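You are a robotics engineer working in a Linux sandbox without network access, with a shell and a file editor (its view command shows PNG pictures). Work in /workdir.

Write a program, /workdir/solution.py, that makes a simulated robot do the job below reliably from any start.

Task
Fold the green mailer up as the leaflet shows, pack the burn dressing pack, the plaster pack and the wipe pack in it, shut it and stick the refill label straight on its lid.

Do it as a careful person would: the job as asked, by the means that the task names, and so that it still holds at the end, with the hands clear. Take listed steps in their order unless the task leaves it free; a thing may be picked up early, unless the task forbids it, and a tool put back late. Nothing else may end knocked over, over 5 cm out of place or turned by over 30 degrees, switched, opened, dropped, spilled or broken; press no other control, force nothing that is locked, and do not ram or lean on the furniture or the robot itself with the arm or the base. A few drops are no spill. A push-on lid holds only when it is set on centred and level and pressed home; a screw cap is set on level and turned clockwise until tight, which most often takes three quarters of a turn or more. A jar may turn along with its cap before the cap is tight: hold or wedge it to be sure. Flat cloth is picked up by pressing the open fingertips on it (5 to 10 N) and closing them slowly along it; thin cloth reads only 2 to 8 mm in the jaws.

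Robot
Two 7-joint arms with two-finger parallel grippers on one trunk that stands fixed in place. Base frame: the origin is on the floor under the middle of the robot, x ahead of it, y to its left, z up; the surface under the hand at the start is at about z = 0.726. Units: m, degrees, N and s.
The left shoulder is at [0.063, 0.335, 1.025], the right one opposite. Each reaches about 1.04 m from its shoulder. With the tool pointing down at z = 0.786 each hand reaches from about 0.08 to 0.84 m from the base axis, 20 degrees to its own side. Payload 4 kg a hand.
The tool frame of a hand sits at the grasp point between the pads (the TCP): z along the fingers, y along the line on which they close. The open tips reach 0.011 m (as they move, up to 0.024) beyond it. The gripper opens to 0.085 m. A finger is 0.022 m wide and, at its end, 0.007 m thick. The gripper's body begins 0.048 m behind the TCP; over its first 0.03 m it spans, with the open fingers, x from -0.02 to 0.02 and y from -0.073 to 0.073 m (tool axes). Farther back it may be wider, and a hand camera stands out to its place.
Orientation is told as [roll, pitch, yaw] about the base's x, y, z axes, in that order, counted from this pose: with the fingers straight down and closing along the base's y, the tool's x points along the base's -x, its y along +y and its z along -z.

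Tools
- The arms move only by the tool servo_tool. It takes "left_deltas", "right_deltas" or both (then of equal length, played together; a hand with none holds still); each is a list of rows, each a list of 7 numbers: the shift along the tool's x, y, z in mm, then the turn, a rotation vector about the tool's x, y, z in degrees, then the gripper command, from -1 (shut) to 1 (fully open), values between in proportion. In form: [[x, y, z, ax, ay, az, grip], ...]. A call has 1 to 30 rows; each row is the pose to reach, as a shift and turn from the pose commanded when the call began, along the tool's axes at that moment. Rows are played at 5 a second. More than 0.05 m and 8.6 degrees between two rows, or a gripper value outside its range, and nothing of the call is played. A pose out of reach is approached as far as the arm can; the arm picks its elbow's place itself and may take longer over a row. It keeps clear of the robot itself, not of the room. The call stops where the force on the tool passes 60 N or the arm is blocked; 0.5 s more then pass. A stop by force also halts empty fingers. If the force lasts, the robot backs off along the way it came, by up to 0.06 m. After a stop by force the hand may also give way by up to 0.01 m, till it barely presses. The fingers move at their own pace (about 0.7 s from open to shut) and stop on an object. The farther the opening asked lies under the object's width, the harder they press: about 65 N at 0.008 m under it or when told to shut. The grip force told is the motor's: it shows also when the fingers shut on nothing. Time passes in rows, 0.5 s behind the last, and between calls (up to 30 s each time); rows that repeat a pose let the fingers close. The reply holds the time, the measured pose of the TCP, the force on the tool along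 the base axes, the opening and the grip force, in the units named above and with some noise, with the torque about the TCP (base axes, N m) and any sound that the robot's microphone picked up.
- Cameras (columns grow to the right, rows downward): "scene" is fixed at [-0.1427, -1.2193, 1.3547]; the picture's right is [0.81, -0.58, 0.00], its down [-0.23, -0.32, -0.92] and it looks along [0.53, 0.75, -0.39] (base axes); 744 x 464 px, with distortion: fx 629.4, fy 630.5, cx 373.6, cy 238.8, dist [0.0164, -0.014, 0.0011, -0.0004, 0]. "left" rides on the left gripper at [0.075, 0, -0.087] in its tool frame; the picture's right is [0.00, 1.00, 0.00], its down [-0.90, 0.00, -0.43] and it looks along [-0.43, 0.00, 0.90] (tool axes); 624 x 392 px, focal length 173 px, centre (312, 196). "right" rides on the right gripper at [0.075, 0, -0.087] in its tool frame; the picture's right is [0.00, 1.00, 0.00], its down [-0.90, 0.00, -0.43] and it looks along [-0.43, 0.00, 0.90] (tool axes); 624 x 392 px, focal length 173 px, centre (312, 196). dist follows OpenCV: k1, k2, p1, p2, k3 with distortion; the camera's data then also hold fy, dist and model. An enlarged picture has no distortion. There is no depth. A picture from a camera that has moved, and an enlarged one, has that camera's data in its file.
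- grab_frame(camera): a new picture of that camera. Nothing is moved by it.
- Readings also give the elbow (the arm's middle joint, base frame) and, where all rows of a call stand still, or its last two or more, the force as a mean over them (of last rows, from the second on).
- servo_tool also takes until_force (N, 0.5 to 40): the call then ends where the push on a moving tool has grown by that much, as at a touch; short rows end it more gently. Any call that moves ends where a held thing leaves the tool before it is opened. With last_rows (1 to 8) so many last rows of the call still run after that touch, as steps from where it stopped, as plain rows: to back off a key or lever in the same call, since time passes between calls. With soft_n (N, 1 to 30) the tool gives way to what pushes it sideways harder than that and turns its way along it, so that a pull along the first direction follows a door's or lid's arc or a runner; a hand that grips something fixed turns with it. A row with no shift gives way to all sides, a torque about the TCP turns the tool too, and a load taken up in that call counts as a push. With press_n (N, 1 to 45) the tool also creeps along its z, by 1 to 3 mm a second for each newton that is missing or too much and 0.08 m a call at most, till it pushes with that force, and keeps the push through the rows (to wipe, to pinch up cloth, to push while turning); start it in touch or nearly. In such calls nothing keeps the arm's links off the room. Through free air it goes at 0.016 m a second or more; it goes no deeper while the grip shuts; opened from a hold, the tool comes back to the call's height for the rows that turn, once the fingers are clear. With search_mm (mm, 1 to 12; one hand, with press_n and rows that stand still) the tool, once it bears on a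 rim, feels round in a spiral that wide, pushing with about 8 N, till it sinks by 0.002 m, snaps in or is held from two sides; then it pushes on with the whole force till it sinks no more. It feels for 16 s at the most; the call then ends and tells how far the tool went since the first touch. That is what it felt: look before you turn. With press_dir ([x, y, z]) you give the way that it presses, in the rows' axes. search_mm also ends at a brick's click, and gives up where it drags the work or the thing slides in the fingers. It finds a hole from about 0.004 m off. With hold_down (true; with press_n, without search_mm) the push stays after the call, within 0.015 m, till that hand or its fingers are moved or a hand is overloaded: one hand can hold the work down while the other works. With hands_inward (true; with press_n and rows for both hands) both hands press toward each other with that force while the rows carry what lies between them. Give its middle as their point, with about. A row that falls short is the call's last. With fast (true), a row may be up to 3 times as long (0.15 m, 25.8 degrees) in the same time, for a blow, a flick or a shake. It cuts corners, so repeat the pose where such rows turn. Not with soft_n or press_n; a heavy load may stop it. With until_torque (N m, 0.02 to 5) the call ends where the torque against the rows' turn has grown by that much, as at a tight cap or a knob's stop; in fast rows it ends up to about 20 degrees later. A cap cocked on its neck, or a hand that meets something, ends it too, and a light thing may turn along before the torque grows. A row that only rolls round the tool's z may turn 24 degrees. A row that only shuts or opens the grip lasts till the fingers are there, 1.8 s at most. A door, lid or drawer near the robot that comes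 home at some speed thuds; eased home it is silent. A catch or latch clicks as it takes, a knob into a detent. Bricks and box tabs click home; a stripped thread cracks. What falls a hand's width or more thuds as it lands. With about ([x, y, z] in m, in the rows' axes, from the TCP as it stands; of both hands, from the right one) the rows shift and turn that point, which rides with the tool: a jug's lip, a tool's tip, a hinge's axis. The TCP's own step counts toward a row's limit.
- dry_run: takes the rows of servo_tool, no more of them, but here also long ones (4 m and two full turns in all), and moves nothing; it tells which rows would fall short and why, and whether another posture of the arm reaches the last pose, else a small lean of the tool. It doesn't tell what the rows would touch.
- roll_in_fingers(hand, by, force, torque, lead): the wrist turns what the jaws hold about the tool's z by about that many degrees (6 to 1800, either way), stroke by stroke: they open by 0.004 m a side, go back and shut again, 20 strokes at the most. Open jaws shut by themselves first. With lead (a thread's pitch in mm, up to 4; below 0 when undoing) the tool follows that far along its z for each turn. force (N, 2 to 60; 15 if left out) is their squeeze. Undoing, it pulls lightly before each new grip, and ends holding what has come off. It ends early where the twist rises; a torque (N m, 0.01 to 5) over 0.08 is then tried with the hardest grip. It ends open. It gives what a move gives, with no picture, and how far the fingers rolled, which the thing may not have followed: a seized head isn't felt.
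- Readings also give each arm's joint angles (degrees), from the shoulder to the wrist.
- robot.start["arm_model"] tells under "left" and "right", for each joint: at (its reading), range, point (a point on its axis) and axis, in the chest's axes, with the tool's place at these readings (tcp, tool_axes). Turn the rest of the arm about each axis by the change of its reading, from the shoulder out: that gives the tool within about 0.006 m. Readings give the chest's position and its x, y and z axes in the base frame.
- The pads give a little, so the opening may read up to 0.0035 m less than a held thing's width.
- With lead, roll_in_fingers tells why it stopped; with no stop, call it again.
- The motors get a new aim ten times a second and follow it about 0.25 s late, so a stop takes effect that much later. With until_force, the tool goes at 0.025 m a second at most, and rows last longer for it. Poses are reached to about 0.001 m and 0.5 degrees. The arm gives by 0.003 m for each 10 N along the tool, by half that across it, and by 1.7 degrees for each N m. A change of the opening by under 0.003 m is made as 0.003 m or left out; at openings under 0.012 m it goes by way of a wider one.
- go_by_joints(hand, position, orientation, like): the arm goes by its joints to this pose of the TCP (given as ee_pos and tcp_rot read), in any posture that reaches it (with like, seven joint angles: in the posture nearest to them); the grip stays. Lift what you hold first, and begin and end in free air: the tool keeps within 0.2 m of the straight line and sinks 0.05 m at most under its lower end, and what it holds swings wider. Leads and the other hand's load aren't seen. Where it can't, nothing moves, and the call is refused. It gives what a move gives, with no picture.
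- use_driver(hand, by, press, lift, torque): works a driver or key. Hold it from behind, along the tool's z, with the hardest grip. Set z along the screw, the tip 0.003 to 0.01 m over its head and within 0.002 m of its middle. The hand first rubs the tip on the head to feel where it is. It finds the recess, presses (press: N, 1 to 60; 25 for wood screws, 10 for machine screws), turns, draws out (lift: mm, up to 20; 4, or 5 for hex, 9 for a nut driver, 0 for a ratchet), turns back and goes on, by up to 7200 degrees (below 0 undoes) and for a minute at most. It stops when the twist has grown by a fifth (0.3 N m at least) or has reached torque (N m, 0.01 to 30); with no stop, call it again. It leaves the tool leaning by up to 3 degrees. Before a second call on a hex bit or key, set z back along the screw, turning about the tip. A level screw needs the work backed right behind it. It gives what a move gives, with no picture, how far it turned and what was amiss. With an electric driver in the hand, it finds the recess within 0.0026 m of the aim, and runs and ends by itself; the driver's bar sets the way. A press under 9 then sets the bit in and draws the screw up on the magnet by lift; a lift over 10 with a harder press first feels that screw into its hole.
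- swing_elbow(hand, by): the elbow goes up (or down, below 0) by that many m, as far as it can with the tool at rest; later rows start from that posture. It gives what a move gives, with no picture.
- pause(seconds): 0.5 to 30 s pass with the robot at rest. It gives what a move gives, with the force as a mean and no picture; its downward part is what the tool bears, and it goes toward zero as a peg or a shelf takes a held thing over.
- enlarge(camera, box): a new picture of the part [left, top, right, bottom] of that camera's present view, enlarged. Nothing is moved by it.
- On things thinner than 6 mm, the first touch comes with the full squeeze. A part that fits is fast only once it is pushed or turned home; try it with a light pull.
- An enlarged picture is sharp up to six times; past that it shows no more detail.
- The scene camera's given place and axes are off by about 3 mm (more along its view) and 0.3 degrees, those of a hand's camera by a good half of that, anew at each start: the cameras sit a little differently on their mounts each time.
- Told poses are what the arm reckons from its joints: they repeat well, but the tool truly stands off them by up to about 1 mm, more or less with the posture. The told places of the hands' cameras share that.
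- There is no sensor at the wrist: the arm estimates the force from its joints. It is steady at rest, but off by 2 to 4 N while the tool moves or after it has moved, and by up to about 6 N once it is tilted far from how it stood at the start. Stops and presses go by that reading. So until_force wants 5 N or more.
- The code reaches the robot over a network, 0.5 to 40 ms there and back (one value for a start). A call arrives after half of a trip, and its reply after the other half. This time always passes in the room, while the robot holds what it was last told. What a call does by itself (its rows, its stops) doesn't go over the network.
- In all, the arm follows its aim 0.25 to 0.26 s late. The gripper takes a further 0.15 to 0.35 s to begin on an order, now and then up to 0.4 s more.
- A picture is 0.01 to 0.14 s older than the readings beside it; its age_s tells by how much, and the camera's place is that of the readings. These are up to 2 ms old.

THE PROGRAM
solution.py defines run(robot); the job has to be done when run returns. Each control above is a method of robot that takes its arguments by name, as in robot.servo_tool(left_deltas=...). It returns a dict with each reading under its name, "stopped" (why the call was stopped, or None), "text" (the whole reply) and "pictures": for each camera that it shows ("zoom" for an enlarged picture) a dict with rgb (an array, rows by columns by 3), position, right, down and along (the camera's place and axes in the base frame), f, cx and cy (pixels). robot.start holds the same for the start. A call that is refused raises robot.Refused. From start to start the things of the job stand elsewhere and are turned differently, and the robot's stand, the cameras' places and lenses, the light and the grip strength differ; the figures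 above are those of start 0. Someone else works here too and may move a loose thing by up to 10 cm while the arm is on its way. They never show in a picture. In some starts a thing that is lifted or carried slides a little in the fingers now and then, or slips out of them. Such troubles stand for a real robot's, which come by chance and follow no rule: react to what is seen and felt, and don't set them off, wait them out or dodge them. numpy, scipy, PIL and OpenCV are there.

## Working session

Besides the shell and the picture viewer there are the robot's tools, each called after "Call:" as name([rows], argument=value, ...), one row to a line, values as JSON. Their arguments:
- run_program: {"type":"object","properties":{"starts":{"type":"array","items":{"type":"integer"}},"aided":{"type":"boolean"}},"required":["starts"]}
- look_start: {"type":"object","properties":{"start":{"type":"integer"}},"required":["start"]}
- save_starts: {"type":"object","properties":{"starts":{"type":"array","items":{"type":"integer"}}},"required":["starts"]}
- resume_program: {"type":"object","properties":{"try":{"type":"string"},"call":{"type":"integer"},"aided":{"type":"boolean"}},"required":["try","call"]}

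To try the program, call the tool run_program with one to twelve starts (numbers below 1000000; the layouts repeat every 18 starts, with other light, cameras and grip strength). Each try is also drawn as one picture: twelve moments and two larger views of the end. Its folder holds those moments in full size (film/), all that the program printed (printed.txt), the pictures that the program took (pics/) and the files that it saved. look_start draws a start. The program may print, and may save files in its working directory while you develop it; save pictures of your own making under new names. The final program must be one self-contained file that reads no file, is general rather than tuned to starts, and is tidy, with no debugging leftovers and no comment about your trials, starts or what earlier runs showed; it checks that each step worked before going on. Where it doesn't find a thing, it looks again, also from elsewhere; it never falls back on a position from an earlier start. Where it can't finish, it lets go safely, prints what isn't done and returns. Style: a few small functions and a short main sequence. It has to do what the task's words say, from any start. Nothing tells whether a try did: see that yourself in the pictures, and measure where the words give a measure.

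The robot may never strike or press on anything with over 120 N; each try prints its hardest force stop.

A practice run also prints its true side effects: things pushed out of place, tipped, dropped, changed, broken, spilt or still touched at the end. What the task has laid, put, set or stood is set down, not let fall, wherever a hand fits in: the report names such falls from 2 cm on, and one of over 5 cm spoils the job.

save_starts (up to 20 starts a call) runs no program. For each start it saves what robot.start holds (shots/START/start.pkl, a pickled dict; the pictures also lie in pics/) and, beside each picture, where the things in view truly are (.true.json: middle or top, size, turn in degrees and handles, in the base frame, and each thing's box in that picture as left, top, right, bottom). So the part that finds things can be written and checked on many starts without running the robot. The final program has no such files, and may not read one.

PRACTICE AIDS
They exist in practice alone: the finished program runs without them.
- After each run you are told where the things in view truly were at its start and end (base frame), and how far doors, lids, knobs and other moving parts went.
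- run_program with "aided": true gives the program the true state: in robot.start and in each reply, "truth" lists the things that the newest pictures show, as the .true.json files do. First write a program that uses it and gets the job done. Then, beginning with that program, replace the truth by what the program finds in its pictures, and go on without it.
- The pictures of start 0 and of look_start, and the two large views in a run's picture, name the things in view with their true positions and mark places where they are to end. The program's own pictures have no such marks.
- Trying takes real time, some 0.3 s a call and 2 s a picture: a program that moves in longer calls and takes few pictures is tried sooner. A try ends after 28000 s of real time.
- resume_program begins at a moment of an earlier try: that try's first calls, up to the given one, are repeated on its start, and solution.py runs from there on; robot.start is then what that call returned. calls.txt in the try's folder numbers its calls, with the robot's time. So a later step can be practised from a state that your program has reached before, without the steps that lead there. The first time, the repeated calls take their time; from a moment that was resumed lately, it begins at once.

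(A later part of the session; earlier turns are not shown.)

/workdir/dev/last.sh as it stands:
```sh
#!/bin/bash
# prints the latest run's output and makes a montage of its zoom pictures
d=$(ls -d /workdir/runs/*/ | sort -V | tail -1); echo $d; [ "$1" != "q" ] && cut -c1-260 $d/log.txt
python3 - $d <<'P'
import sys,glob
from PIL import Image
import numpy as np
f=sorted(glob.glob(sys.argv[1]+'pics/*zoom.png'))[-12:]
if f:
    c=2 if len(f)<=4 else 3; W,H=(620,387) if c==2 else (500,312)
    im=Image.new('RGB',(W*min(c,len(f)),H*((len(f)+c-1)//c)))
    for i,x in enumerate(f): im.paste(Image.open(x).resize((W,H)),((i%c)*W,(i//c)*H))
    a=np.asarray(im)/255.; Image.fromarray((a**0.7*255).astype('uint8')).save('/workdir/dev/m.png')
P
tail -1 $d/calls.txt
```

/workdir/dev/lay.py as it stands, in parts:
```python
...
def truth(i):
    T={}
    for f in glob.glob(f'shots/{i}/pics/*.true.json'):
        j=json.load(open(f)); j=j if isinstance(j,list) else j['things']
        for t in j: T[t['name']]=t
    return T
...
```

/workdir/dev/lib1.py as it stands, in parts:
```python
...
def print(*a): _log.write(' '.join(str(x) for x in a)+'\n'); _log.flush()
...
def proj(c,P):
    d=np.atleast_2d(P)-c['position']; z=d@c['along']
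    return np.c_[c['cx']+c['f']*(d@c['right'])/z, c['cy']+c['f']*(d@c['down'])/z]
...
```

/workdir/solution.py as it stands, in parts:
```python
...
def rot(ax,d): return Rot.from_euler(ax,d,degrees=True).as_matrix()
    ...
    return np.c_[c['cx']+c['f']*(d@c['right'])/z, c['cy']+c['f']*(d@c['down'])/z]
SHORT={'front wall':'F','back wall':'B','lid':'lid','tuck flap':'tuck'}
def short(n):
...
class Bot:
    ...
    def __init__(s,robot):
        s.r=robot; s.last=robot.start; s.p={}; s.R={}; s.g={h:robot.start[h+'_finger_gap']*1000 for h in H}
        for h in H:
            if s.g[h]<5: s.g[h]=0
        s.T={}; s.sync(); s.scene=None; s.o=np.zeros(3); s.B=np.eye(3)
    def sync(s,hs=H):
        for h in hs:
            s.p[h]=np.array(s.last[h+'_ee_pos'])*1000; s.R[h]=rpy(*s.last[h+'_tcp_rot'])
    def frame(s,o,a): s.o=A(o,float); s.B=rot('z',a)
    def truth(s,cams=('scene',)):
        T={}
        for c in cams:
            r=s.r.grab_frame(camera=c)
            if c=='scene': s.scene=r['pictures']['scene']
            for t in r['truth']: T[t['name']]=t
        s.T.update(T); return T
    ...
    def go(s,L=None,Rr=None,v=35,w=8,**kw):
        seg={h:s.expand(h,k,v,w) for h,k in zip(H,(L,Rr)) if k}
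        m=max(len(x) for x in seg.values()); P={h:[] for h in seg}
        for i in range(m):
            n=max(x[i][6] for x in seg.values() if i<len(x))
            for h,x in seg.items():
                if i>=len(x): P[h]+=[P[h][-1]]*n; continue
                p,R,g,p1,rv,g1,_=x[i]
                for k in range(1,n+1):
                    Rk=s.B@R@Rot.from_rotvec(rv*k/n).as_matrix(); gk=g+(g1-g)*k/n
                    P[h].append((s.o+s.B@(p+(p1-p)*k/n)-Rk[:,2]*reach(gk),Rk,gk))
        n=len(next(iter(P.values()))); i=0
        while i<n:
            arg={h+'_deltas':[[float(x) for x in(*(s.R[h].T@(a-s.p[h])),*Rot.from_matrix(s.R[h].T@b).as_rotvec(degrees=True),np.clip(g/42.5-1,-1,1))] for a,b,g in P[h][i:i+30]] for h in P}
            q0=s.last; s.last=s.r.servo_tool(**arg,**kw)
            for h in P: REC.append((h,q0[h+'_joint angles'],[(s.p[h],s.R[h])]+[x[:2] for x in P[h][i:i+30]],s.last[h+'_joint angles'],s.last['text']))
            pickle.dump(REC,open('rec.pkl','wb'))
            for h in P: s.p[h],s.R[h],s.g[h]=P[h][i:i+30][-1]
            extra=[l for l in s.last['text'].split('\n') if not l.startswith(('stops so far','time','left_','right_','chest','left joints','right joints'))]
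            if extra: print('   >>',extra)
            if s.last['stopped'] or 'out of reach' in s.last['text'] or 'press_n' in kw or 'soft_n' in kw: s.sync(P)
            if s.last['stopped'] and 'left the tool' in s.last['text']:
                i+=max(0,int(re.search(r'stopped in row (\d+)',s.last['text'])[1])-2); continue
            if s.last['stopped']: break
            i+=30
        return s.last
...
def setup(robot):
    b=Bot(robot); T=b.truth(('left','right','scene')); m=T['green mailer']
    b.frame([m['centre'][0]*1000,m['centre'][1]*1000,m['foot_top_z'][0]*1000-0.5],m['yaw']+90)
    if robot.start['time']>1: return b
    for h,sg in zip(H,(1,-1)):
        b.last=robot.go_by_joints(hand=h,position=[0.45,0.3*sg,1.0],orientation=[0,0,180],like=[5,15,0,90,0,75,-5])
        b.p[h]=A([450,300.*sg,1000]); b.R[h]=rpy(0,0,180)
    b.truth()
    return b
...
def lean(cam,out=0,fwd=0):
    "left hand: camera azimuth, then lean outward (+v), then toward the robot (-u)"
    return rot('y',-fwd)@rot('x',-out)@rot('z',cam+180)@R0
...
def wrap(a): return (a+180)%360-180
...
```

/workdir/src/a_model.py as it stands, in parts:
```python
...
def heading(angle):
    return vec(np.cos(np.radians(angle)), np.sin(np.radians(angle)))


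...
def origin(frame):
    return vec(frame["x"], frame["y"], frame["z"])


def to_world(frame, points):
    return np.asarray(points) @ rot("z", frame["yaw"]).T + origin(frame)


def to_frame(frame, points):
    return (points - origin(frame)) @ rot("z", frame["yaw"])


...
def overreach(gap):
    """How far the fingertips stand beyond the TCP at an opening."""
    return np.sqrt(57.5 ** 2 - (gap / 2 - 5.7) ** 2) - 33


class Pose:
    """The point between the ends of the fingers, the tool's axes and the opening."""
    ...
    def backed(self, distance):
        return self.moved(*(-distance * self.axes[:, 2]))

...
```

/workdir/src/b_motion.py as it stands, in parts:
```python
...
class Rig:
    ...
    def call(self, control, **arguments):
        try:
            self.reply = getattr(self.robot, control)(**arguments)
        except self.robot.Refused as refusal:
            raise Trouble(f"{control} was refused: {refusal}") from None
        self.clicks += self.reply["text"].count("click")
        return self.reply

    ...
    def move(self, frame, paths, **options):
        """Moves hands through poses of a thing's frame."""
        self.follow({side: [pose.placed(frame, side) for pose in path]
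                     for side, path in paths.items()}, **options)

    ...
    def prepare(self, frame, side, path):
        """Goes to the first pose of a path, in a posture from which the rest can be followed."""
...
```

View /workdir/start0/pics/000_scene.png

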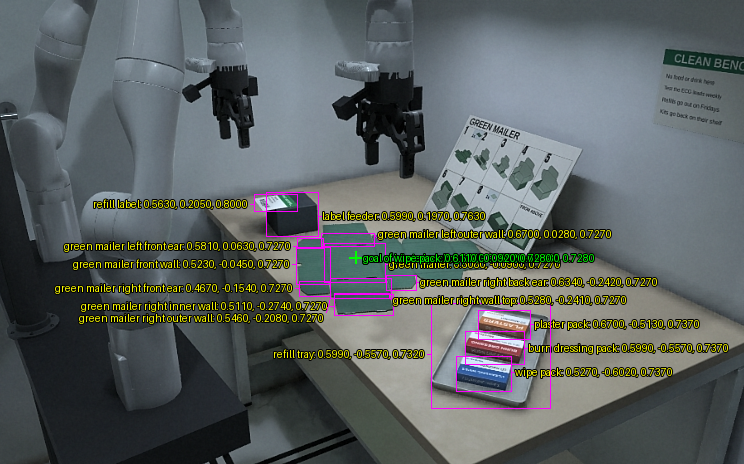

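```bash
cd /workdir && cat > dev/v1.py <<'E'
exec(open('dev/lay.py').read().split("if __name__")[0])
names=set(); tiles=[]
for i in range(18):
    S=pickle.load(open(f'shots/{i}/start.pkl','rb')); T=truth(i); names|={(n,tuple(t.get('size',()))) for n,t in T.items() if not n.startswith('green mailer ')}
    for n,h,z,R in (('refill tray','right',0.013,0.16),('refill label','left',0,0.11)):
        c={a:np.array(b) for a,b in S['pictures'][h].items() if a in('position','right','down','along','f','cx','cy','rgb')}
        p=T[n]['centre']; g=np.linspace(R,-R,200); X,Y=np.meshgrid(p[0]+g,p[1]+g,indexing='ij')
        uv=proj(c,np.c_[X.ravel(),Y.ravel(),np.full(X.size,p[2]+z)]).astype('f4').reshape(*X.shape,2)
        tiles.append(cv2.remap(c['rgb'],uv[...,0],uv[...,1],cv2.INTER_CUBIC))
print(sorted(names))
Image.fromarray(np.vstack([np.hstack(tiles[r*6:r*6+6]) for r in range(4)])).save('dev/m.png')
E
python3 dev/v1.py
```

```text
Traceback (most recent call last):
  File "/workdir/dev/v1.py", line 7, in <module>
    p=T[n]['centre']; g=np.linspace(R,-R,200); X,Y=np.meshgrid(p[0]+g,p[1]+g,indexing='ij')
      ~^^^
KeyError: 'refill tray'
```

View /workdir/dev/m.png

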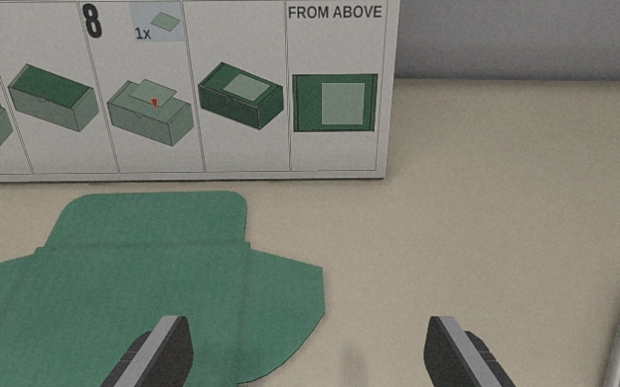

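```bash
cd /workdir && sed -i "s/p=T\[n\]\['centre'\]/p=T.get(n,T.get('burn dressing pack') if 'tray' in n else T.get('label feeder',{'centre':[.6,.4,.8]}))['centre']/" dev/v1.py && python3 dev/v1.py
```

```text
[('burn dressing pack', (0.096, 0.052, 0.016)), ('green mailer', (0.196, 0.123, 0.003)), ('label feeder', (0.12, 0.118, 0.075)), ('plaster pack', (0.088, 0.05, 0.016)), ('refill label', (0.102, 0.092, 0.0)), ('refill tray', (0.156, 0.29, 0.014)), ('wipe pack', (0.082, 0.054, 0.016))]
```

View /workdir/dev/m.png

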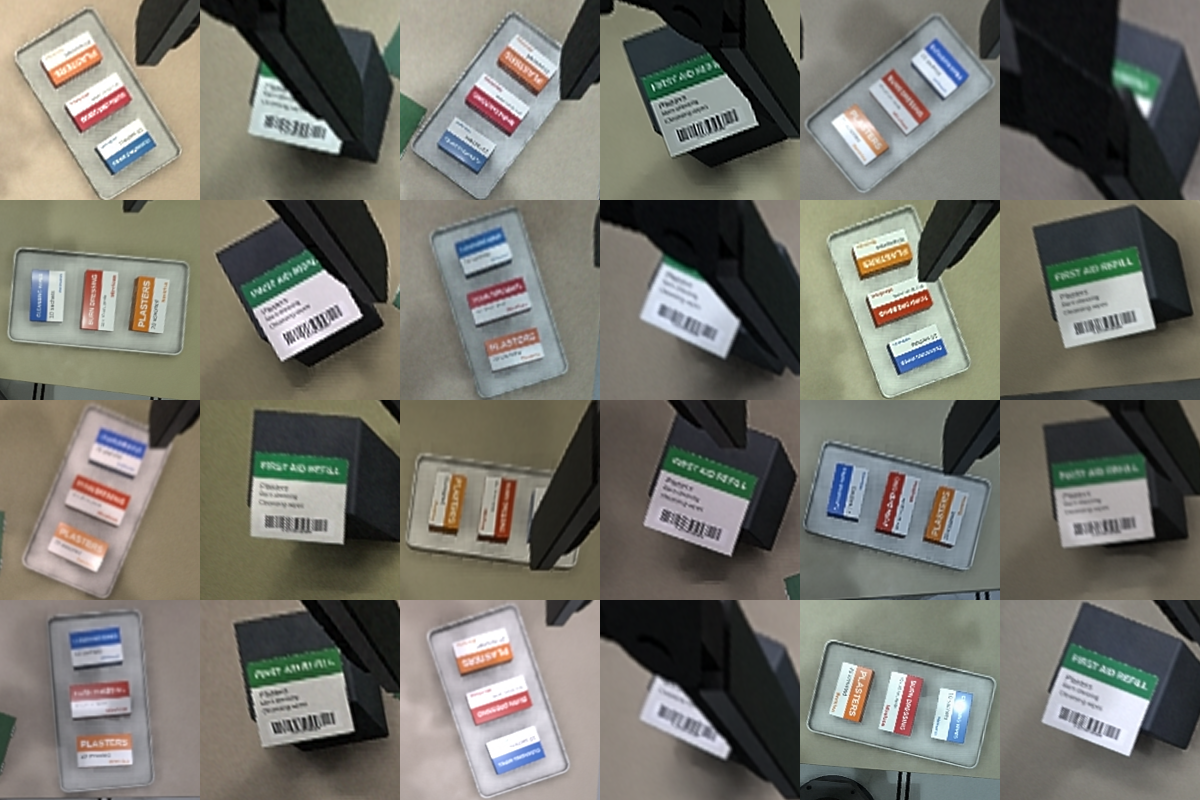

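```bash
cd /workdir && cat > dev/hook.py <<'E'


# ======== DEV HOOK
import inspect, pickle, time, traceback, builtins
_log = open("log.txt", "w")
def log(*a): _log.write(" ".join(str(x) for x in a) + "\n"); _log.flush()
def _short(n):
    n = n.replace("green mailer ", "")
    return {"front wall": "F", "back wall": "B", "lid": "lid", "tuck flap": "tuck"}.get(n, "".join(w[0] for w in n.split()))
def _i(a): return str(np.round(a).astype(int).tolist()).replace(" ", "")
class Spy:
    def __init__(s, robot):
        s.r, s.start, s.Refused, s.n, s.T, s.scene, s.pics = robot, robot.start, robot.Refused, 0, {}, None, []
        s.take(robot.start)
    def take(s, r):
        s.live = {t["name"]: t for t in r.get("truth", [])}; s.T.update(s.live)
        if "scene" in r.get("pictures", {}): s.scene = r["pictures"]["scene"]
    def frame(s, name="green mailer"):
        t = s.T[name]; return dict(x=t["centre"][0] * 1000, y=t["centre"][1] * 1000, z=t["foot_top_z"][0] * 1000, yaw=wrap(t["yaw"] + 90))
    def __getattr__(s, name):
        def f(**kw):
            st = [x for x in inspect.stack(0)[1:] if x.function not in ("call", "play", "follow", "move", "wait", "<dictcomp>", "<listcomp>")]
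            who = "/".join(f"{x.function}" for x in st[1::-1]) + f":{st[0].lineno}"
            s.n += 1
            try: r = getattr(s.r, name)(**kw)
            except s.Refused as e: log(s.n, who, "REFUSED", e); raise
            s.take(r)
            if name in ("grab_frame", "enlarge"):
                if kw["camera"] != "scene":
                    p = dict(list(r["pictures"].values())[0]); p["rgb"] = cv2.imencode(".png", p["rgb"])[1]
                    pickle.dump(dict(n=s.n, who=[x.function for x in st[:5]], name=name, cam=kw["camera"], pic=p, T=dict(s.T), live=list(s.live)), open("pics.pkl", "ab"))
                return r
            o = f"{s.n} {who} t{r['time']:.0f}"
            if not hasattr(s, "z0") and "green mailer" in s.T: s.z0 = s.frame()["z"]
            B = dict(s.frame(), z=s.z0) if "green mailer" in s.T else dict(x=0, y=0, z=0, yaw=0)
            for h in ("left", "right"):
                if h + "_deltas" in kw or kw.get("hand") == h:
                    R = rot("xyz", r[h + "_tcp_rot"]) @ DOWN; g = r[h + "_finger_gap"] * 1000
                    o += f" {h[0].upper()}{_i(to_frame(B, vec(*r[h + '_ee_pos']) * 1000 + R[:, 2] * overreach(g)))}F{_i(r[h + '_force'])}g{g:.1f}/{r[h + '_grasp_force']:.0f}"
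                    if name == "go_by_joints" or "out of reach" in r["text"]: o += " q" + _i(r[h + "_joint angles"])
            if "green mailer" in s.live: o += f" box{_i([B['x'], B['y'], B['yaw'], s.T['green mailer']['tilt']])}"
            now = {n: round(t["now"]) for n, t in s.T.items() if "now" in t}; old = s.__dict__.get("now", {}); s.now = now
            o += " " + " ".join(f"{_short(n)}={v}" for n, v in sorted(now.items()) if v != old.get(n, 0))
            for n, t in s.live.items():
                if n.endswith(("pack", "label", "feeder", "tray")):
                    k = _i([*vec(*t["centre"]) * 1000, t["yaw"], t["tilt"]])
                    if s.__dict__.setdefault("seen", {}).setdefault(n, k) != k: o += f" {n.split()[-2 + (not n.endswith('pack'))]}{k}"; s.seen[n] = k
            extra = [l for l in r["text"].split("\n") if not l.startswith(("stops so far", "time", "left_", "right_", "chest", "left joints", "right joints"))]
            log(o, *([">>", " ".join(extra)[:200]] if extra and name == "servo_tool" or r["stopped"] else []))
            return r
        return f
    def refresh(s):
        for c in ("left", "right", "scene"): s.n += 1; s.take(s.r.grab_frame(camera=c))
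    def snap(s, P, k=3.0):
        if s.scene is None: s.refresh()
        c = s.scene; d = vec(*P) / 1000 - c["position"]; z = d @ c["along"]; u, v = c["cx"] + c["f"] * (d @ c["right"]) / z, c["cy"] + c["f"] * (d @ c["down"]) / z
        Hh, W = c["rgb"].shape[:2]; w, h = W / k / 2, Hh / k / 2; u = min(max(u, w), W - w); v = min(max(v, h), Hh - h)
        s.n += 1; s.take(s.r.enlarge(camera="scene", box=[int(round(x)) for x in (u - w, v - h, u + w, v + h)]))
_run = globals().get("run")
def run(robot):
    global spy
    spy = Spy(robot)
    try: (globals().get("test") or _run)(spy)
    except Exception: log(traceback.format_exc()); builtins.print("EXC", traceback.format_exc().splitlines()[-1])
E
cat > mk.sh <<'E'
#!/bin/bash
# mk.sh            -> clean solution ; mk.sh dev [test.py] -> with hook
cd /workdir; cat src/[a-z]_*.py | python3 -c "import sys; print(sys.stdin.read().rstrip())" > solution.py
[ "$1" = dev ] && cat dev/hook.py $2 >> solution.py
python3 -m py_compile solution.py && rm -rf __pycache__; wc -l solution.py
E
chmod +x mk.sh
cat > dev/x1.py <<'E'
def test(robot):
    rig = Rig(robot); spy.refresh(); box = spy.frame(); lab = spy.frame("refill label"); lab["z"] = box["z"] + 75
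    def K(u, z, g, tilt=10, az=40): return Pose((u, 0, z), rot("y", tilt) @ rot("z", -az) @ lean(-90, 0, 90), g)
    W = dict(x=0, y=0, z=box["z"], yaw=0)
    rig.prepare(W, LEFT, [Pose((560, 420, 400), lean(0, 0, 15))])
    come = [K(-110, 110, 24), K(-75, 0, 24), K(-34, 0, 24)]
    rig.prepare(lab, RIGHT, come + [K(-34, 50, 0)])
    rig.move(lab, {RIGHT: come}, step=10); spy.snap(origin(lab), 5)
    def go(*ks, step=4): rig.move(lab, {RIGHT: list(ks)}, step=step); spy.snap(to_world(lab, ks[-1].tip + (30, 0, 0)), 5); rig.call("grab_frame", camera="right"); log(spy.T["refill label"])
    go(*[K(-34, 0, 0)] * 5); go(K(-34, 20, 0)); go(K(-34, 60, 0)); go(K(-60, 90, 0, 0), step=10)
    lab.update(x=box["x"] + 190, y=box["y"], yaw=box["yaw"], z=box["z"] + 3)
    go(K(-34, 150, 0, 10), step=15); go(K(-34, 80, 0, 45), step=10); go(K(-34, 45, 0, 45)); go(K(-34, 25, 0, 45)); go(K(-34, 12, 0, 45))
    go(*[K(-34, 16, 14, 45)] * 4); go(K(-34, 16, 14, 45).backed(40))
E
./mk.sh dev dev/x1.py
```

```text
690 solution.py
```

Call:
run_program(starts=[12], aided=true)

```text
start 12: the program ran to its end; ended at 7 s after 4 calls; force stops 0; side effects: none; picture: runs/036_start12/film.png
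truly, at the start (base frame, m): green mailer middle [0.617, 0.078, 0.726], turned -88.0 degrees; burn dressing pack middle [0.692, -0.373, 0.737], turned 144.0 degrees; green mailer inside top [0.621, 0.078, 0.728], turned -88.0 degrees; plaster pack middle [0.741, -0.306, 0.737], turned 142.0 degrees; wipe pack middle [0.642, -0.442, 0.737], turned 146.0 degrees; refill label middle [0.638, 0.397, 0.8], turned -102.0 degrees; green mailer right inner wall middle [0.624, -0.13, 0.726], turned to 0.0 degrees (shut 90.0, open 0.0); green mailer right front ear middle [0.527, -0.047, 0.726], turned to -0.0 degrees (shut 90.0, open 0.0); green mailer right wall top middle [0.623, -0.092, 0.726], turned to 0.0 degrees (shut 90.0, open 0.0); green mailer left front ear middle [0.519, 0.198, 0.726], turned to -0.0 degrees (shut 90.0, open 0.0); green mailer front wall middle [0.522, 0.075, 0.726], turned to 0.0 degrees (shut 90.0, open 0.0); green mailer right outer wall middle [0.621, -0.055, 0.726], turned to 0.0 degrees (shut 90.0, open 0.0); refill tray middle [0.692, -0.373, 0.732], turned 144.0 degrees; green mailer left outer wall middle [0.613, 0.211, 0.726], turned to 0.0 degrees (shut 90.0, open 0.0); green mailer left wall top middle [0.612, 0.249, 0.726], turned to 0.0 degrees (shut 90.0, open 0.0); green mailer left inner wall middle [0.611, 0.286, 0.726], turned to 0.0 degrees (shut 90.0, open 0.0)
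truly, at the end (base frame, m): green mailer middle [0.617, 0.078, 0.726], turned -88.0 degrees; burn dressing pack middle [0.692, -0.373, 0.737], turned 144.0 degrees; green mailer inside top [0.621, 0.078, 0.728], turned -88.0 degrees; plaster pack middle [0.741, -0.306, 0.737], turned 142.0 degrees; wipe pack middle [0.642, -0.442, 0.737], turned 146.0 degrees; refill label middle [0.638, 0.397, 0.8], turned -102.0 degrees; green mailer right inner wall middle [0.624, -0.13, 0.726], turned to 0.0 degrees (shut 90.0, open 0.0); green mailer right front ear middle [0.527, -0.047, 0.726], turned to -0.0 degrees (shut 90.0, open 0.0); green mailer right wall top middle [0.623, -0.092, 0.726], turned to 0.0 degrees (shut 90.0, open 0.0); green mailer right outer wall middle [0.621, -0.055, 0.726], turned to 0.0 degrees (shut 90.0, open 0.0); refill tray middle [0.692, -0.373, 0.732], turned 144.0 degrees; label feeder middle [0.674, 0.389, 0.762], turned -102.0 degrees; green mailer right back ear middle [0.716, -0.041, 0.726], turned to 0.0 degrees (shut 90.0, open 0.0); green mailer front wall middle [0.522, 0.075, 0.726], turned to 0.0 degrees (shut 90.0, open 0.0); green mailer left inner wall middle [0.611, 0.286, 0.726], turned to 0.0 degrees (shut 90.0, open 0.0); green mailer left wall top middle [0.612, 0.249, 0.726], turned to 0.0 degrees (shut 90.0, open 0.0)
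truly, parts that move: green mailer right inner wall turns from 90 (shut) to 0 (open) degrees: 0 at the start, 0 to 0 on the way, 0 at the end; green mailer right front ear turns from 90 (shut) to 0 (open) degrees: -0 at the start, -0 to -0 on the way, -0 at the end; green mailer right wall top turns from 90 (shut) to 0 (open) degrees: 0 at the start, 0 to 0 on the way, 0 at the end; green mailer left front ear turns from 90 (shut) to 0 (open) degrees: -0 at the start, -0 to -0 on the way, -0 at the end; green mailer front wall turns from 90 (shut) to 0 (open) degrees: 0 at the start, 0 to 0 on the way, 0 at the end; green mailer right outer wall turns from 90 (shut) to 0 (open) degrees: 0 at the start, 0 to 0 on the way, 0 at the end; green mailer left outer wall turns from 90 (shut) to 0 (open) degrees: 0 at the start, 0 to 0 on the way, 0 at the end; green mailer left wall top turns from 90 (shut) to 0 (open) degrees: 0 at the start, 0 to 0 on the way, 0 at the end
EXC TypeError: float() argument must be a string or a real number, not 'function'
```

```bash
cd /workdir && dev/last.sh
```

```text
/workdir/runs/036_start12/
Traceback (most recent call last):
  File "solution.py", line 676, in run
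    try: (globals().get("test") or _run)(spy)
         ~~~~~~~~~~~~~~~~~~~~~~~~~~~~~~~^^^^^
  File "solution.py", line 682, in test
    rig.prepare(W, LEFT, [Pose((560, 420, 400), lean(0, 0, 15))])
    ~~~~~~~~~~~^^^^^^^^^^^^^^^^^^^^^^^^^^^^^^^^^^^^^^^^^^^^^^^^^^
  File "solution.py", line 320, in prepare
    self.call("go_by_joints", hand=HANDS[side], position=(first.tcp() / 1000).tolist(),
    ~~~~~~~~~^^^^^^^^^^^^^^^^^^^^^^^^^^^^^^^^^^^^^^^^^^^^^^^^^^^^^^^^^^^^^^^^^^^^^^^^^^
  File "solution.py", line 247, in call
    self.reply = getattr(self.robot, control)(**arguments)
                 ~~~~~~~~~~~~~~~~~~~~~~~~~~~~^^^^^^^^^^^^^
  File "solution.py", line 652, in f
    o += f" {h[0].upper()}{_i(to_frame(B, vec(*r[h + '_ee_pos']) * 1000 + R[:, 2] * overreach(g)))}F{_i(r[h + '_force'])}g{g:.1f}/{r[h + '_grasp_force']:.0f}"
                              ~~~~~~~~^^^^^^^^^^^^^^^^^^^^^^^^^^^^^^^^^^^^^^^^^^^^^^^^^^^^^^^^^^^
  File "solution.py", line 67, in to_frame
    return (points - origin(frame)) @ rot("z", frame["yaw"])
                     ~~~~~~^^^^^^^
  File "solution.py", line 59, in origin
    return vec(frame["x"], frame["y"], frame["z"])
  File "solution.py", line 33, in vec
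    return np.array(values, float)
           ~~~~~~~~^^^^^^^^^^^^^^^
TypeError: float() argument must be a string or a real number, not 'function'

4 7.4 s go_by_joints
```

```bash
cd /workdir && sed -i 's/if not hasattr(s, "z0") and/if "z0" not in s.__dict__ and/' dev/hook.py && ./mk.sh dev dev/x1.py
```

```text
690 solution.py
```

Call:
run_program(starts=[12], aided=true)

```text
start 12: the program ran to its end; ended at 26 s after 14 calls; force stops 0; side effects: refill label is still touched; picture: runs/037_start12/film.png
truly, at the start (base frame, m): green mailer middle [0.617, 0.078, 0.726], turned -88.0 degrees; burn dressing pack middle [0.692, -0.373, 0.737], turned 144.0 degrees; green mailer inside top [0.621, 0.078, 0.728], turned -88.0 degrees; plaster pack middle [0.741, -0.306, 0.737], turned 142.0 degrees; wipe pack middle [0.642, -0.442, 0.737], turned 146.0 degrees; refill label middle [0.638, 0.397, 0.8], turned -102.0 degrees; green mailer right inner wall middle [0.624, -0.13, 0.726], turned to 0.0 degrees (shut 90.0, open 0.0); green mailer right front ear middle [0.527, -0.047, 0.726], turned to -0.0 degrees (shut 90.0, open 0.0); green mailer right wall top middle [0.623, -0.092, 0.726], turned to 0.0 degrees (shut 90.0, open 0.0); green mailer left front ear middle [0.519, 0.198, 0.726], turned to -0.0 degrees (shut 90.0, open 0.0); green mailer front wall middle [0.522, 0.075, 0.726], turned to 0.0 degrees (shut 90.0, open 0.0); green mailer right outer wall middle [0.621, -0.055, 0.726], turned to 0.0 degrees (shut 90.0, open 0.0); refill tray middle [0.692, -0.373, 0.732], turned 144.0 degrees; green mailer left outer wall middle [0.613, 0.211, 0.726], turned to 0.0 degrees (shut 90.0, open 0.0); green mailer left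 wall top middle [0.612, 0.249, 0.726], turned to 0.0 degrees (shut 90.0, open 0.0); green mailer left inner wall middle [0.611, 0.286, 0.726], turned to 0.0 degrees (shut 90.0, open 0.0)
truly, at the end (base frame, m): green mailer middle [0.617, 0.078, 0.726], turned -88.0 degrees; burn dressing pack middle [0.692, -0.373, 0.737], turned 144.0 degrees; green mailer inside top [0.621, 0.078, 0.728], turned -88.0 degrees; plaster pack middle [0.741, -0.306, 0.737], turned 142.0 degrees; wipe pack middle [0.642, -0.442, 0.737], turned 146.0 degrees; refill label middle [0.631, 0.391, 0.803], turned -101.0 degrees; label feeder middle [0.667, 0.384, 0.762], turned -101.0 degrees; green mailer left inner wall middle [0.611, 0.286, 0.726], turned to 0.0 degrees (shut 90.0, open 0.0); green mailer left wall top middle [0.612, 0.249, 0.726], turned to 0.0 degrees (shut 90.0, open 0.0); green mailer left outer wall middle [0.613, 0.211, 0.726], turned to 0.0 degrees (shut 90.0, open 0.0); green mailer left front ear middle [0.519, 0.198, 0.726], turned to -0.0 degrees (shut 90.0, open 0.0); green mailer left back ear middle [0.708, 0.204, 0.726], turned to 0.0 degrees (shut 90.0, open 0.0); green mailer left lid wing middle [0.805, 0.197, 0.726], turned to 0.0 degrees (shut 90.0, open 0.0); green mailer front wall middle [0.522, 0.075, 0.726], turned to 0.0 degrees (shut 90.0, open 0.0); green mailer back wall middle [0.713, 0.081, 0.726], turned to -0.0 degrees (shut 90.0, open 0.0); green mailer lid middle [0.808, 0.084, 0.726], turned to -0.0 degrees (shut 90.0, open 0.0)
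truly, parts that move: green mailer right inner wall turns from 90 (shut) to 0 (open) degrees: 0 at the start, 0 to 0 on the way, 0 at the end; green mailer right front ear turns from 90 (shut) to 0 (open) degrees: -0 at the start, -0 to -0 on the way, -0 at the end; green mailer right wall top turns from 90 (shut) to 0 (open) degrees: 0 at the start, 0 to 0 on the way, 0 at the end; green mailer left front ear turns from 90 (shut) to 0 (open) degrees: -0 at the start, -0 to -0 on the way, -0 at the end; green mailer front wall turns from 90 (shut) to 0 (open) degrees: 0 at the start, 0 to 0 on the way, 0 at the end; green mailer right outer wall turns from 90 (shut) to 0 (open) degrees: 0 at the start, 0 to 0 on the way, 0 at the end; green mailer left outer wall turns from 90 (shut) to 0 (open) degrees: 0 at the start, 0 to 0 on the way, 0 at the end; green mailer left wall top turns from 90 (shut) to 0 (open) degrees: 0 at the start, 0 to 0 on the way, 0 at the end
EXC <run_path>.Trouble: a move stopped: stopped in row 10 (right hand): the arm was blocked; the commanded pose is now the measured one
```

```bash
cd /workdir && dev/last.sh
```

```text
/workdir/runs/037_start12/
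4 test/prepare:320 t7 L[-44,343,400]F[-2,0,-1]g85.1/0 q[-10,16,3,74,-4,76,14] box[617,78,2,0] 
5 test/prepare:320 t15 R[-74,345,185]F[3,2,2]g85.1/0 q[62,73,-24,61,-47,-63,133] box[617,78,2,0] 
6 run/test:685 t19 R[0,325,74]F[2,0,3]g23.9/0 box[617,78,2,0] 
8 test/go:686 t21 R[-1,326,78]F[2,-1,6]g0.5/63 box[617,78,2,0]  label[638,397,802,-102,0]
{'name': 'refill label', 'centre': [0.638, 0.397, 0.802], 'size': [0.102, 0.092, 0.0], 'yaw': -102.0, 'tilt': 0, 'foot_top_z': [0.799, 0.806]}
11 test/go:686 t23 R[-2,325,79]F[5,7,-6]g0.5/63 box[617,78,2,0]  label[637,396,803,-102,0] feeder[673,389,762,-102,0]
{'name': 'refill label', 'centre': [0.637, 0.396, 0.803], 'size': [0.102, 0.092, 0.0], 'yaw': -102.0, 'tilt': 0, 'foot_top_z': [0.799, 0.807]}
14 test/go:686 t26 R[-9,320,79]F[2,1,-2]g0.5/63 box[617,78,2,0]  label[631,391,803,-101,0] feeder[667,384,762,-101,0] >> stopped in row 10 (right hand): the arm was blocked; the commanded pose is now the measured one
Traceback (most recent call last):
  File "solution.py", line 676, in run
    try: (globals().get("test") or _run)(spy)
         ~~~~~~~~~~~~~~~~~~~~~~~~~~~~~~~^^^^^
  File "solution.py", line 687, in test
    go(*[K(-34, 0, 0)] * 5); go(K(-34, 20, 0)); go(K(-34, 60, 0)); go(K(-60, 90, 0, 0), step=10)
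                                                ~~^^^^^^^^^^^^^^^
  File "solution.py", line 686, in go
    def go(*ks, step=4): rig.move(lab, {RIGHT: list(ks)}, step=step); spy.snap(to_world(lab, ks[-1].tip + (30, 0, 0)), 5); rig.call("grab_frame", camera="right"); log(spy.T["refill label"])
                         ~~~~~~~~^^^^^^^^^^^^^^^^^^^^^^^^^^^^^^^^^^^
  File "solution.py", line 301, in move
    self.follow({side: [pose.placed(frame, side) for pose in path]
    ~~~~~~~~~~~^^^^^^^^^^^^^^^^^^^^^^^^^^^^^^^^^^^^^^^^^^^^^^^^^^^
  File "solution.py", line 296, in follow
    done = self.play({side: rows[side][:30] for side in rows}, **options)
  File "solution.py", line 284, in play
    check(not stopped, f"a move stopped: {stopped}")
    ~~~~~^^^^^^^^^^^^^^^^^^^^^^^^^^^^^^^^^^^^^^^^^^^
  File "solution.py", line 27, in check
    raise Trouble(complaint)
<run_path>.Trouble: a move stopped: stopped in row 10 (right hand): the arm was blocked; the commanded pose is now the measured one

14 25.9 s servo_tool
```

View /workdir/dev/m.png

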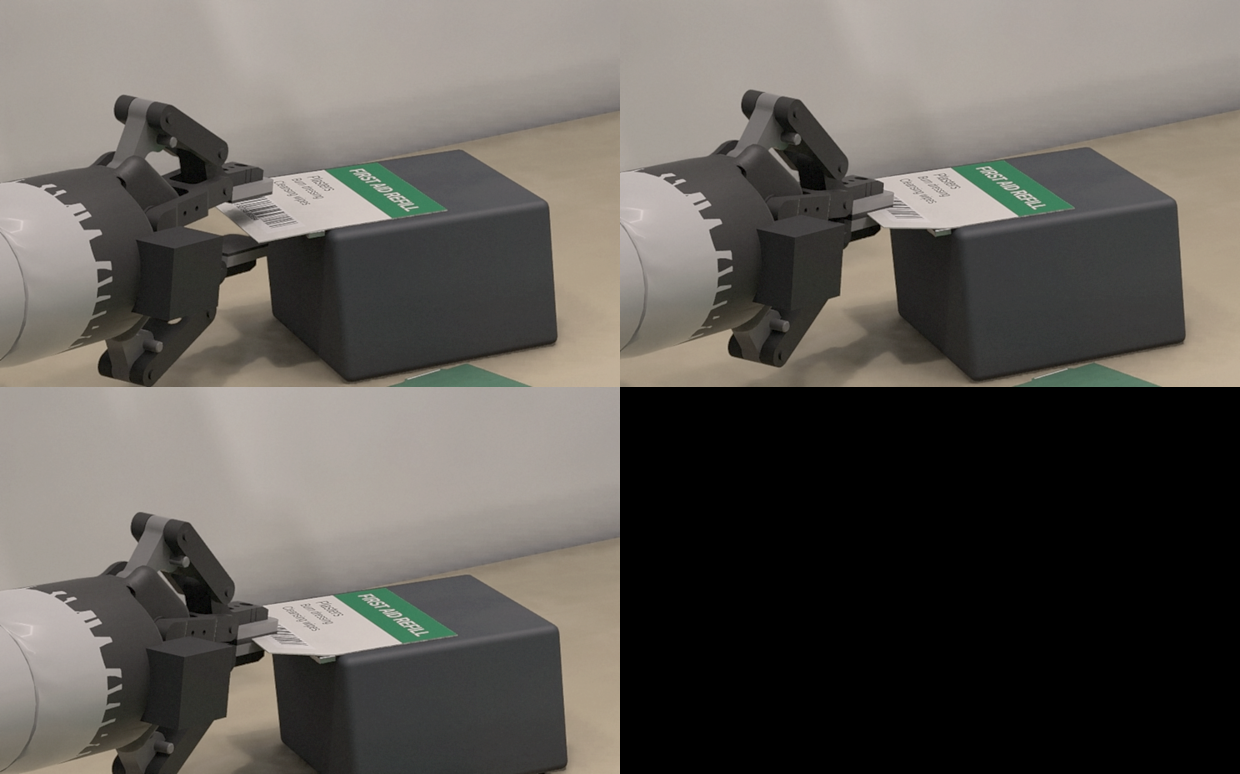

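```bash
cd /workdir && python3 -c "
import pickle
S=pickle.load(open('shots/12/start.pkl','rb')); print(S['arm_model']['right']['range'])
import cv2,numpy as np
f=open('runs/037_start12/pics.pkl','rb'); ims=[]
try:
    while 1: ims.append(cv2.imdecode(pickle.load(f)['pic']['rgb'],1)[...,::-1])
except EOFError: pass
import glob; g=sorted(glob.glob('runs/037_start12/film/*')); print(g[-3:])
a=[cv2.resize(cv2.imread(x),(624,392)) for x in g[-2:]]
cv2.imwrite('dev/m.png',np.vstack([np.hstack([ims[0],ims[2]]),np.hstack(a)]))
"
```

```text
[[-175.0, 175.0], [-126.0, 126.0], [-175.0, 175.0], [2.0, 145.0], [-175.0, 175.0], [-117.0, 117.0], [-175.0, 175.0]]
['runs/037_start12/film/09_21s.png', 'runs/037_start12/film/10_26s.png', 'runs/037_start12/film/11_26s.png']Traceback (most recent call last):
  File "<string>", line 11, in <module>
    cv2.imwrite('dev/m.png',np.vstack([np.hstack([ims[0],ims[2]]),np.hstack(a)]))
                                                         ~~~^^^
IndexError: list index out of range
```

View /workdir/dev/m.png

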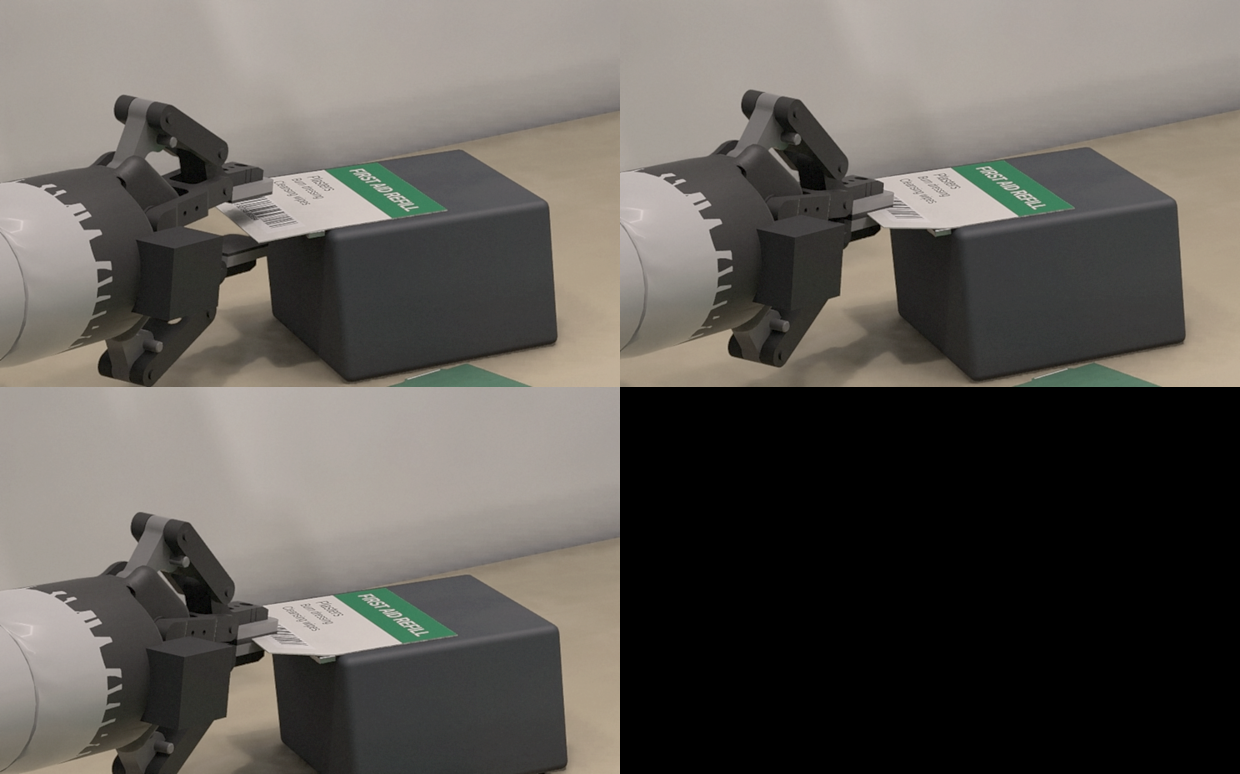

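```bash
cd /workdir && cat > dev/pk.py <<'E'
import pickle,cv2,glob,numpy as np
def pics(d):
    f=open(d+'/pics.pkl','rb'); out=[]
    try:
        while 1:
            p=pickle.load(f); p['pic']['rgb']=cv2.imdecode(p['pic']['rgb'],1); out.append(p)
    except EOFError: pass
    return out
def sheet(ims,cols=2,w=500,h=314,g=0.8):
    ims=[cv2.resize(np.ascontiguousarray(i),(w,h),interpolation=cv2.INTER_AREA) for i in ims]; ims+=[0*ims[0]]*(-len(ims)%cols)
    a=np.vstack([np.hstack(ims[i:i+cols]) for i in range(0,len(ims),cols)]); cv2.imwrite('/workdir/dev/m.png',(255*(a[...,::-1]/255.)**g).astype('u1'))
def film(d): return [cv2.imread(x)[...,::-1] for x in sorted(glob.glob(d+'/film/*'))]
def run(n): return sorted(glob.glob(f'/workdir/runs/{n:03d}_*'))[0]
E
python3 -c "
exec(open('dev/pk.py').read())
d=run(37); sheet([pics(d)[-1]['pic']['rgb'],film(d)[-1]],2,624,392)"
```

```text
(no output)
```

View /workdir/dev/m.png

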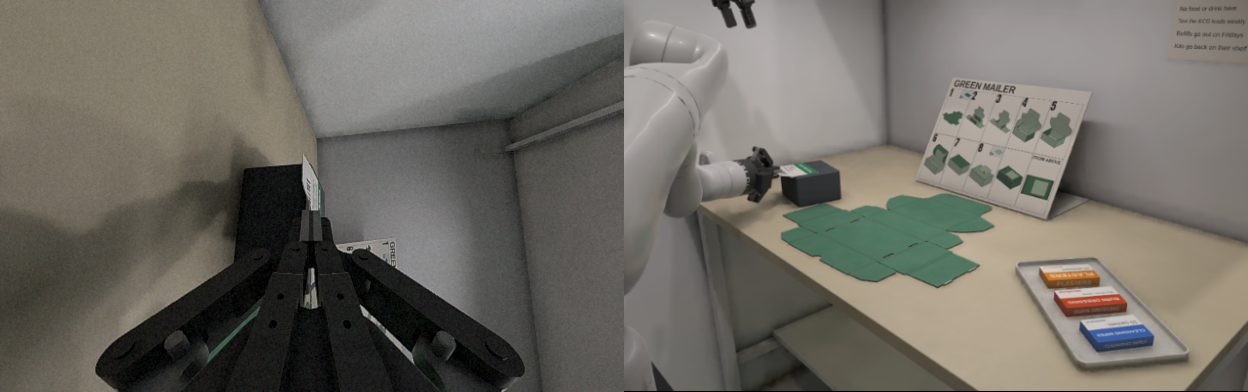

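```bash
cd /workdir && python3 - <<'E'
s=open('dev/x1.py').read()
s=s.replace("go(K(-34, 20, 0)); go(K(-34, 60, 0)); go(K(-60, 90, 0, 0), step=10)","P=lambda L,a:K(-34+L*(1-heading(a)[0]),1+L*heading(a)[1],0,a); go(P(12,20),P(12,35),P(12,50)); go(P(22,50)); go(P(40,50)); go(P(90,50)); go(K(-60, 110, 0, 10), step=10)")
s=s.replace("go(K(-34, 150, 0, 10), step=15); go(K(-34, 80, 0, 45), step=10);","go(K(-34, 180, 0, 10), K(-34, 80, 0, 45), step=15);").replace('; log(spy.T["refill label"])','; log(spy.T["refill label"]["foot_top_z"])')
open('dev/x1.py','w').write(s)
E
./mk.sh dev dev/x1.py
```

```text
690 solution.py
```

Call:
run_program(starts=[12], aided=true)

```text
start 12: the program ran to its end; ended at 29 s after 20 calls; force stops 0; side effects: refill label is still touched; picture: runs/038_start12/film.png
truly, at the start (base frame, m): green mailer middle [0.617, 0.078, 0.726], turned -88.0 degrees; burn dressing pack middle [0.692, -0.373, 0.737], turned 144.0 degrees; green mailer inside top [0.621, 0.078, 0.728], turned -88.0 degrees; plaster pack middle [0.741, -0.306, 0.737], turned 142.0 degrees; wipe pack middle [0.642, -0.442, 0.737], turned 146.0 degrees; refill label middle [0.638, 0.397, 0.8], turned -102.0 degrees; green mailer right inner wall middle [0.624, -0.13, 0.726], turned to 0.0 degrees (shut 90.0, open 0.0); green mailer right front ear middle [0.527, -0.047, 0.726], turned to -0.0 degrees (shut 90.0, open 0.0); green mailer right wall top middle [0.623, -0.092, 0.726], turned to 0.0 degrees (shut 90.0, open 0.0); green mailer left front ear middle [0.519, 0.198, 0.726], turned to -0.0 degrees (shut 90.0, open 0.0); green mailer front wall middle [0.522, 0.075, 0.726], turned to 0.0 degrees (shut 90.0, open 0.0); green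 mailer right outer wall middle [0.621, -0.055, 0.726], turned to 0.0 degrees (shut 90.0, open 0.0); refill tray middle [0.692, -0.373, 0.732], turned 144.0 degrees; green mailer left outer wall middle [0.613, 0.211, 0.726], turned to 0.0 degrees (shut 90.0, open 0.0); green mailer left wall top middle [0.612, 0.249, 0.726], turned to 0.0 degrees (shut 90.0, open 0.0); green mailer left inner wall middle [0.611, 0.286, 0.726], turned to 0.0 degrees (shut 90.0, open 0.0)
truly, at the end (base frame, m): green mailer middle [0.617, 0.078, 0.726], turned -88.0 degrees; burn dressing pack middle [0.692, -0.373, 0.737], turned 144.0 degrees; green mailer inside top [0.621, 0.078, 0.728], turned -88.0 degrees; plaster pack middle [0.741, -0.306, 0.737], turned 142.0 degrees; wipe pack middle [0.642, -0.442, 0.737], turned 146.0 degrees; refill label middle [0.653, 0.39, 0.812], turned -100.0 degrees; label feeder middle [0.684, 0.383, 0.762], turned -100.0 degrees; green mailer left inner wall middle [0.611, 0.286, 0.726], turned to 0.0 degrees (shut 90.0, open 0.0); green mailer left wall top middle [0.612, 0.249, 0.726], turned to 0.0 degrees (shut 90.0, open 0.0); green mailer left outer wall middle [0.613, 0.211, 0.726], turned to 0.0 degrees (shut 90.0, open 0.0); green mailer left front ear middle [0.519, 0.198, 0.726], turned to -0.0 degrees (shut 90.0, open 0.0); green mailer left back ear middle [0.708, 0.204, 0.726], turned to 0.0 degrees (shut 90.0, open 0.0); green mailer left lid wing middle [0.805, 0.197, 0.726], turned to 0.0 degrees (shut 90.0, open 0.0); green mailer front wall middle [0.522, 0.075, 0.726], turned to 0.0 degrees (shut 90.0, open 0.0); green mailer back wall middle [0.713, 0.081, 0.726], turned to -0.0 degrees (shut 90.0, open 0.0); green mailer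 lid middle [0.808, 0.084, 0.726], turned to -0.0 degrees (shut 90.0, open 0.0)
truly, parts that move: green mailer right inner wall turns from 90 (shut) to 0 (open) degrees: 0 at the start, 0 to 0 on the way, 0 at the end; green mailer right front ear turns from 90 (shut) to 0 (open) degrees: -0 at the start, -0 to -0 on the way, -0 at the end; green mailer right wall top turns from 90 (shut) to 0 (open) degrees: 0 at the start, 0 to 0 on the way, 0 at the end; green mailer left front ear turns from 90 (shut) to 0 (open) degrees: -0 at the start, -0 to -0 on the way, -0 at the end; green mailer front wall turns from 90 (shut) to 0 (open) degrees: 0 at the start, 0 to 0 on the way, 0 at the end; green mailer right outer wall turns from 90 (shut) to 0 (open) degrees: 0 at the start, 0 to 0 on the way, 0 at the end; green mailer left outer wall turns from 90 (shut) to 0 (open) degrees: 0 at the start, 0 to 0 on the way, 0 at the end; green mailer left wall top turns from 90 (shut) to 0 (open) degrees: 0 at the start, 0 to 0 on the way, 0 at the end
EXC <run_path>.Trouble: a move stopped: stopped in row 11 (right hand): the arm was blocked; the commanded pose is now the measured one
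```

```bash
cd /workdir && dev/last.sh
```

```text
/workdir/runs/038_start12/
4 test/prepare:320 t7 L[-45,344,400]F[-2,0,-1]g85.1/0 q[-10,16,3,74,-4,76,14] box[617,78,2,0] 
5 test/prepare:320 t15 R[-75,345,184]F[2,2,3]g85.1/0 q[62,73,-23,61,-47,-62,133] box[617,78,2,0] 
6 run/test:685 t19 R[0,326,75]F[1,1,3]g23.7/0 box[617,78,2,0] 
8 test/go:686 t21 R[-1,327,78]F[1,-2,6]g0.5/63 box[617,78,2,0]  label[638,397,802,-102,0]
[0.799, 0.806]
11 test/go:686 t23 R[5,326,90]F[3,-1,7]g0.5/63 box[617,78,2,0]  label[643,397,812,-102,0]
[0.799, 0.824]
14 test/go:686 t24 R[5,326,90]F[3,4,1]g0.5/63 box[617,78,2,0] 
[0.799, 0.824]
17 test/go:686 t26 R[5,325,90]F[-3,3,-3]g0.5/64 box[617,78,2,0] 
[0.799, 0.825]
20 test/go:686 t29 R[16,316,91]F[0,0,0]g0.5/63 box[617,78,2,0]  label[653,390,812,-100,0] feeder[684,383,762,-100,0] >> stopped in row 11 (right hand): the arm was blocked; the commanded pose is now the measured one
Traceback (most recent call last):
  File "solution.py", line 676, in run
    try: (globals().get("test") or _run)(spy)
         ~~~~~~~~~~~~~~~~~~~~~~~~~~~~~~~^^^^^
  File "solution.py", line 687, in test
    go(*[K(-34, 0, 0)] * 5); P=lambda L,a:K(-34+L*(1-heading(a)[0]),1+L*heading(a)[1],0,a); go(P(12,20),P(12,35),P(12,50)); go(P(22,50)); go(P(40,50)); go(P(90,50)); go(K(-60, 110, 0, 10), step=10)
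                                                                                                                                                        ~~^^^^^^^^^^
  File "solution.py", line 686, in go
    def go(*ks, step=4): rig.move(lab, {RIGHT: list(ks)}, step=step); spy.snap(to_world(lab, ks[-1].tip + (30, 0, 0)), 5); rig.call("grab_frame", camera="right"); log(spy.T["refill label"]["foot_top_z"])
                         ~~~~~~~~^^^^^^^^^^^^^^^^^^^^^^^^^^^^^^^^^^^
  File "solution.py", line 301, in move
    self.follow({side: [pose.placed(frame, side) for pose in path]
    ~~~~~~~~~~~^^^^^^^^^^^^^^^^^^^^^^^^^^^^^^^^^^^^^^^^^^^^^^^^^^^
  File "solution.py", line 296, in follow
    done = self.play({side: rows[side][:30] for side in rows}, **options)
  File "solution.py", line 284, in play
    check(not stopped, f"a move stopped: {stopped}")
    ~~~~~^^^^^^^^^^^^^^^^^^^^^^^^^^^^^^^^^^^^^^^^^^^
  File "solution.py", line 27, in check
    raise Trouble(complaint)
<run_path>.Trouble: a move stopped: stopped in row 11 (right hand): the arm was blocked; the commanded pose is now the measured one

20 29.0 s servo_tool
```

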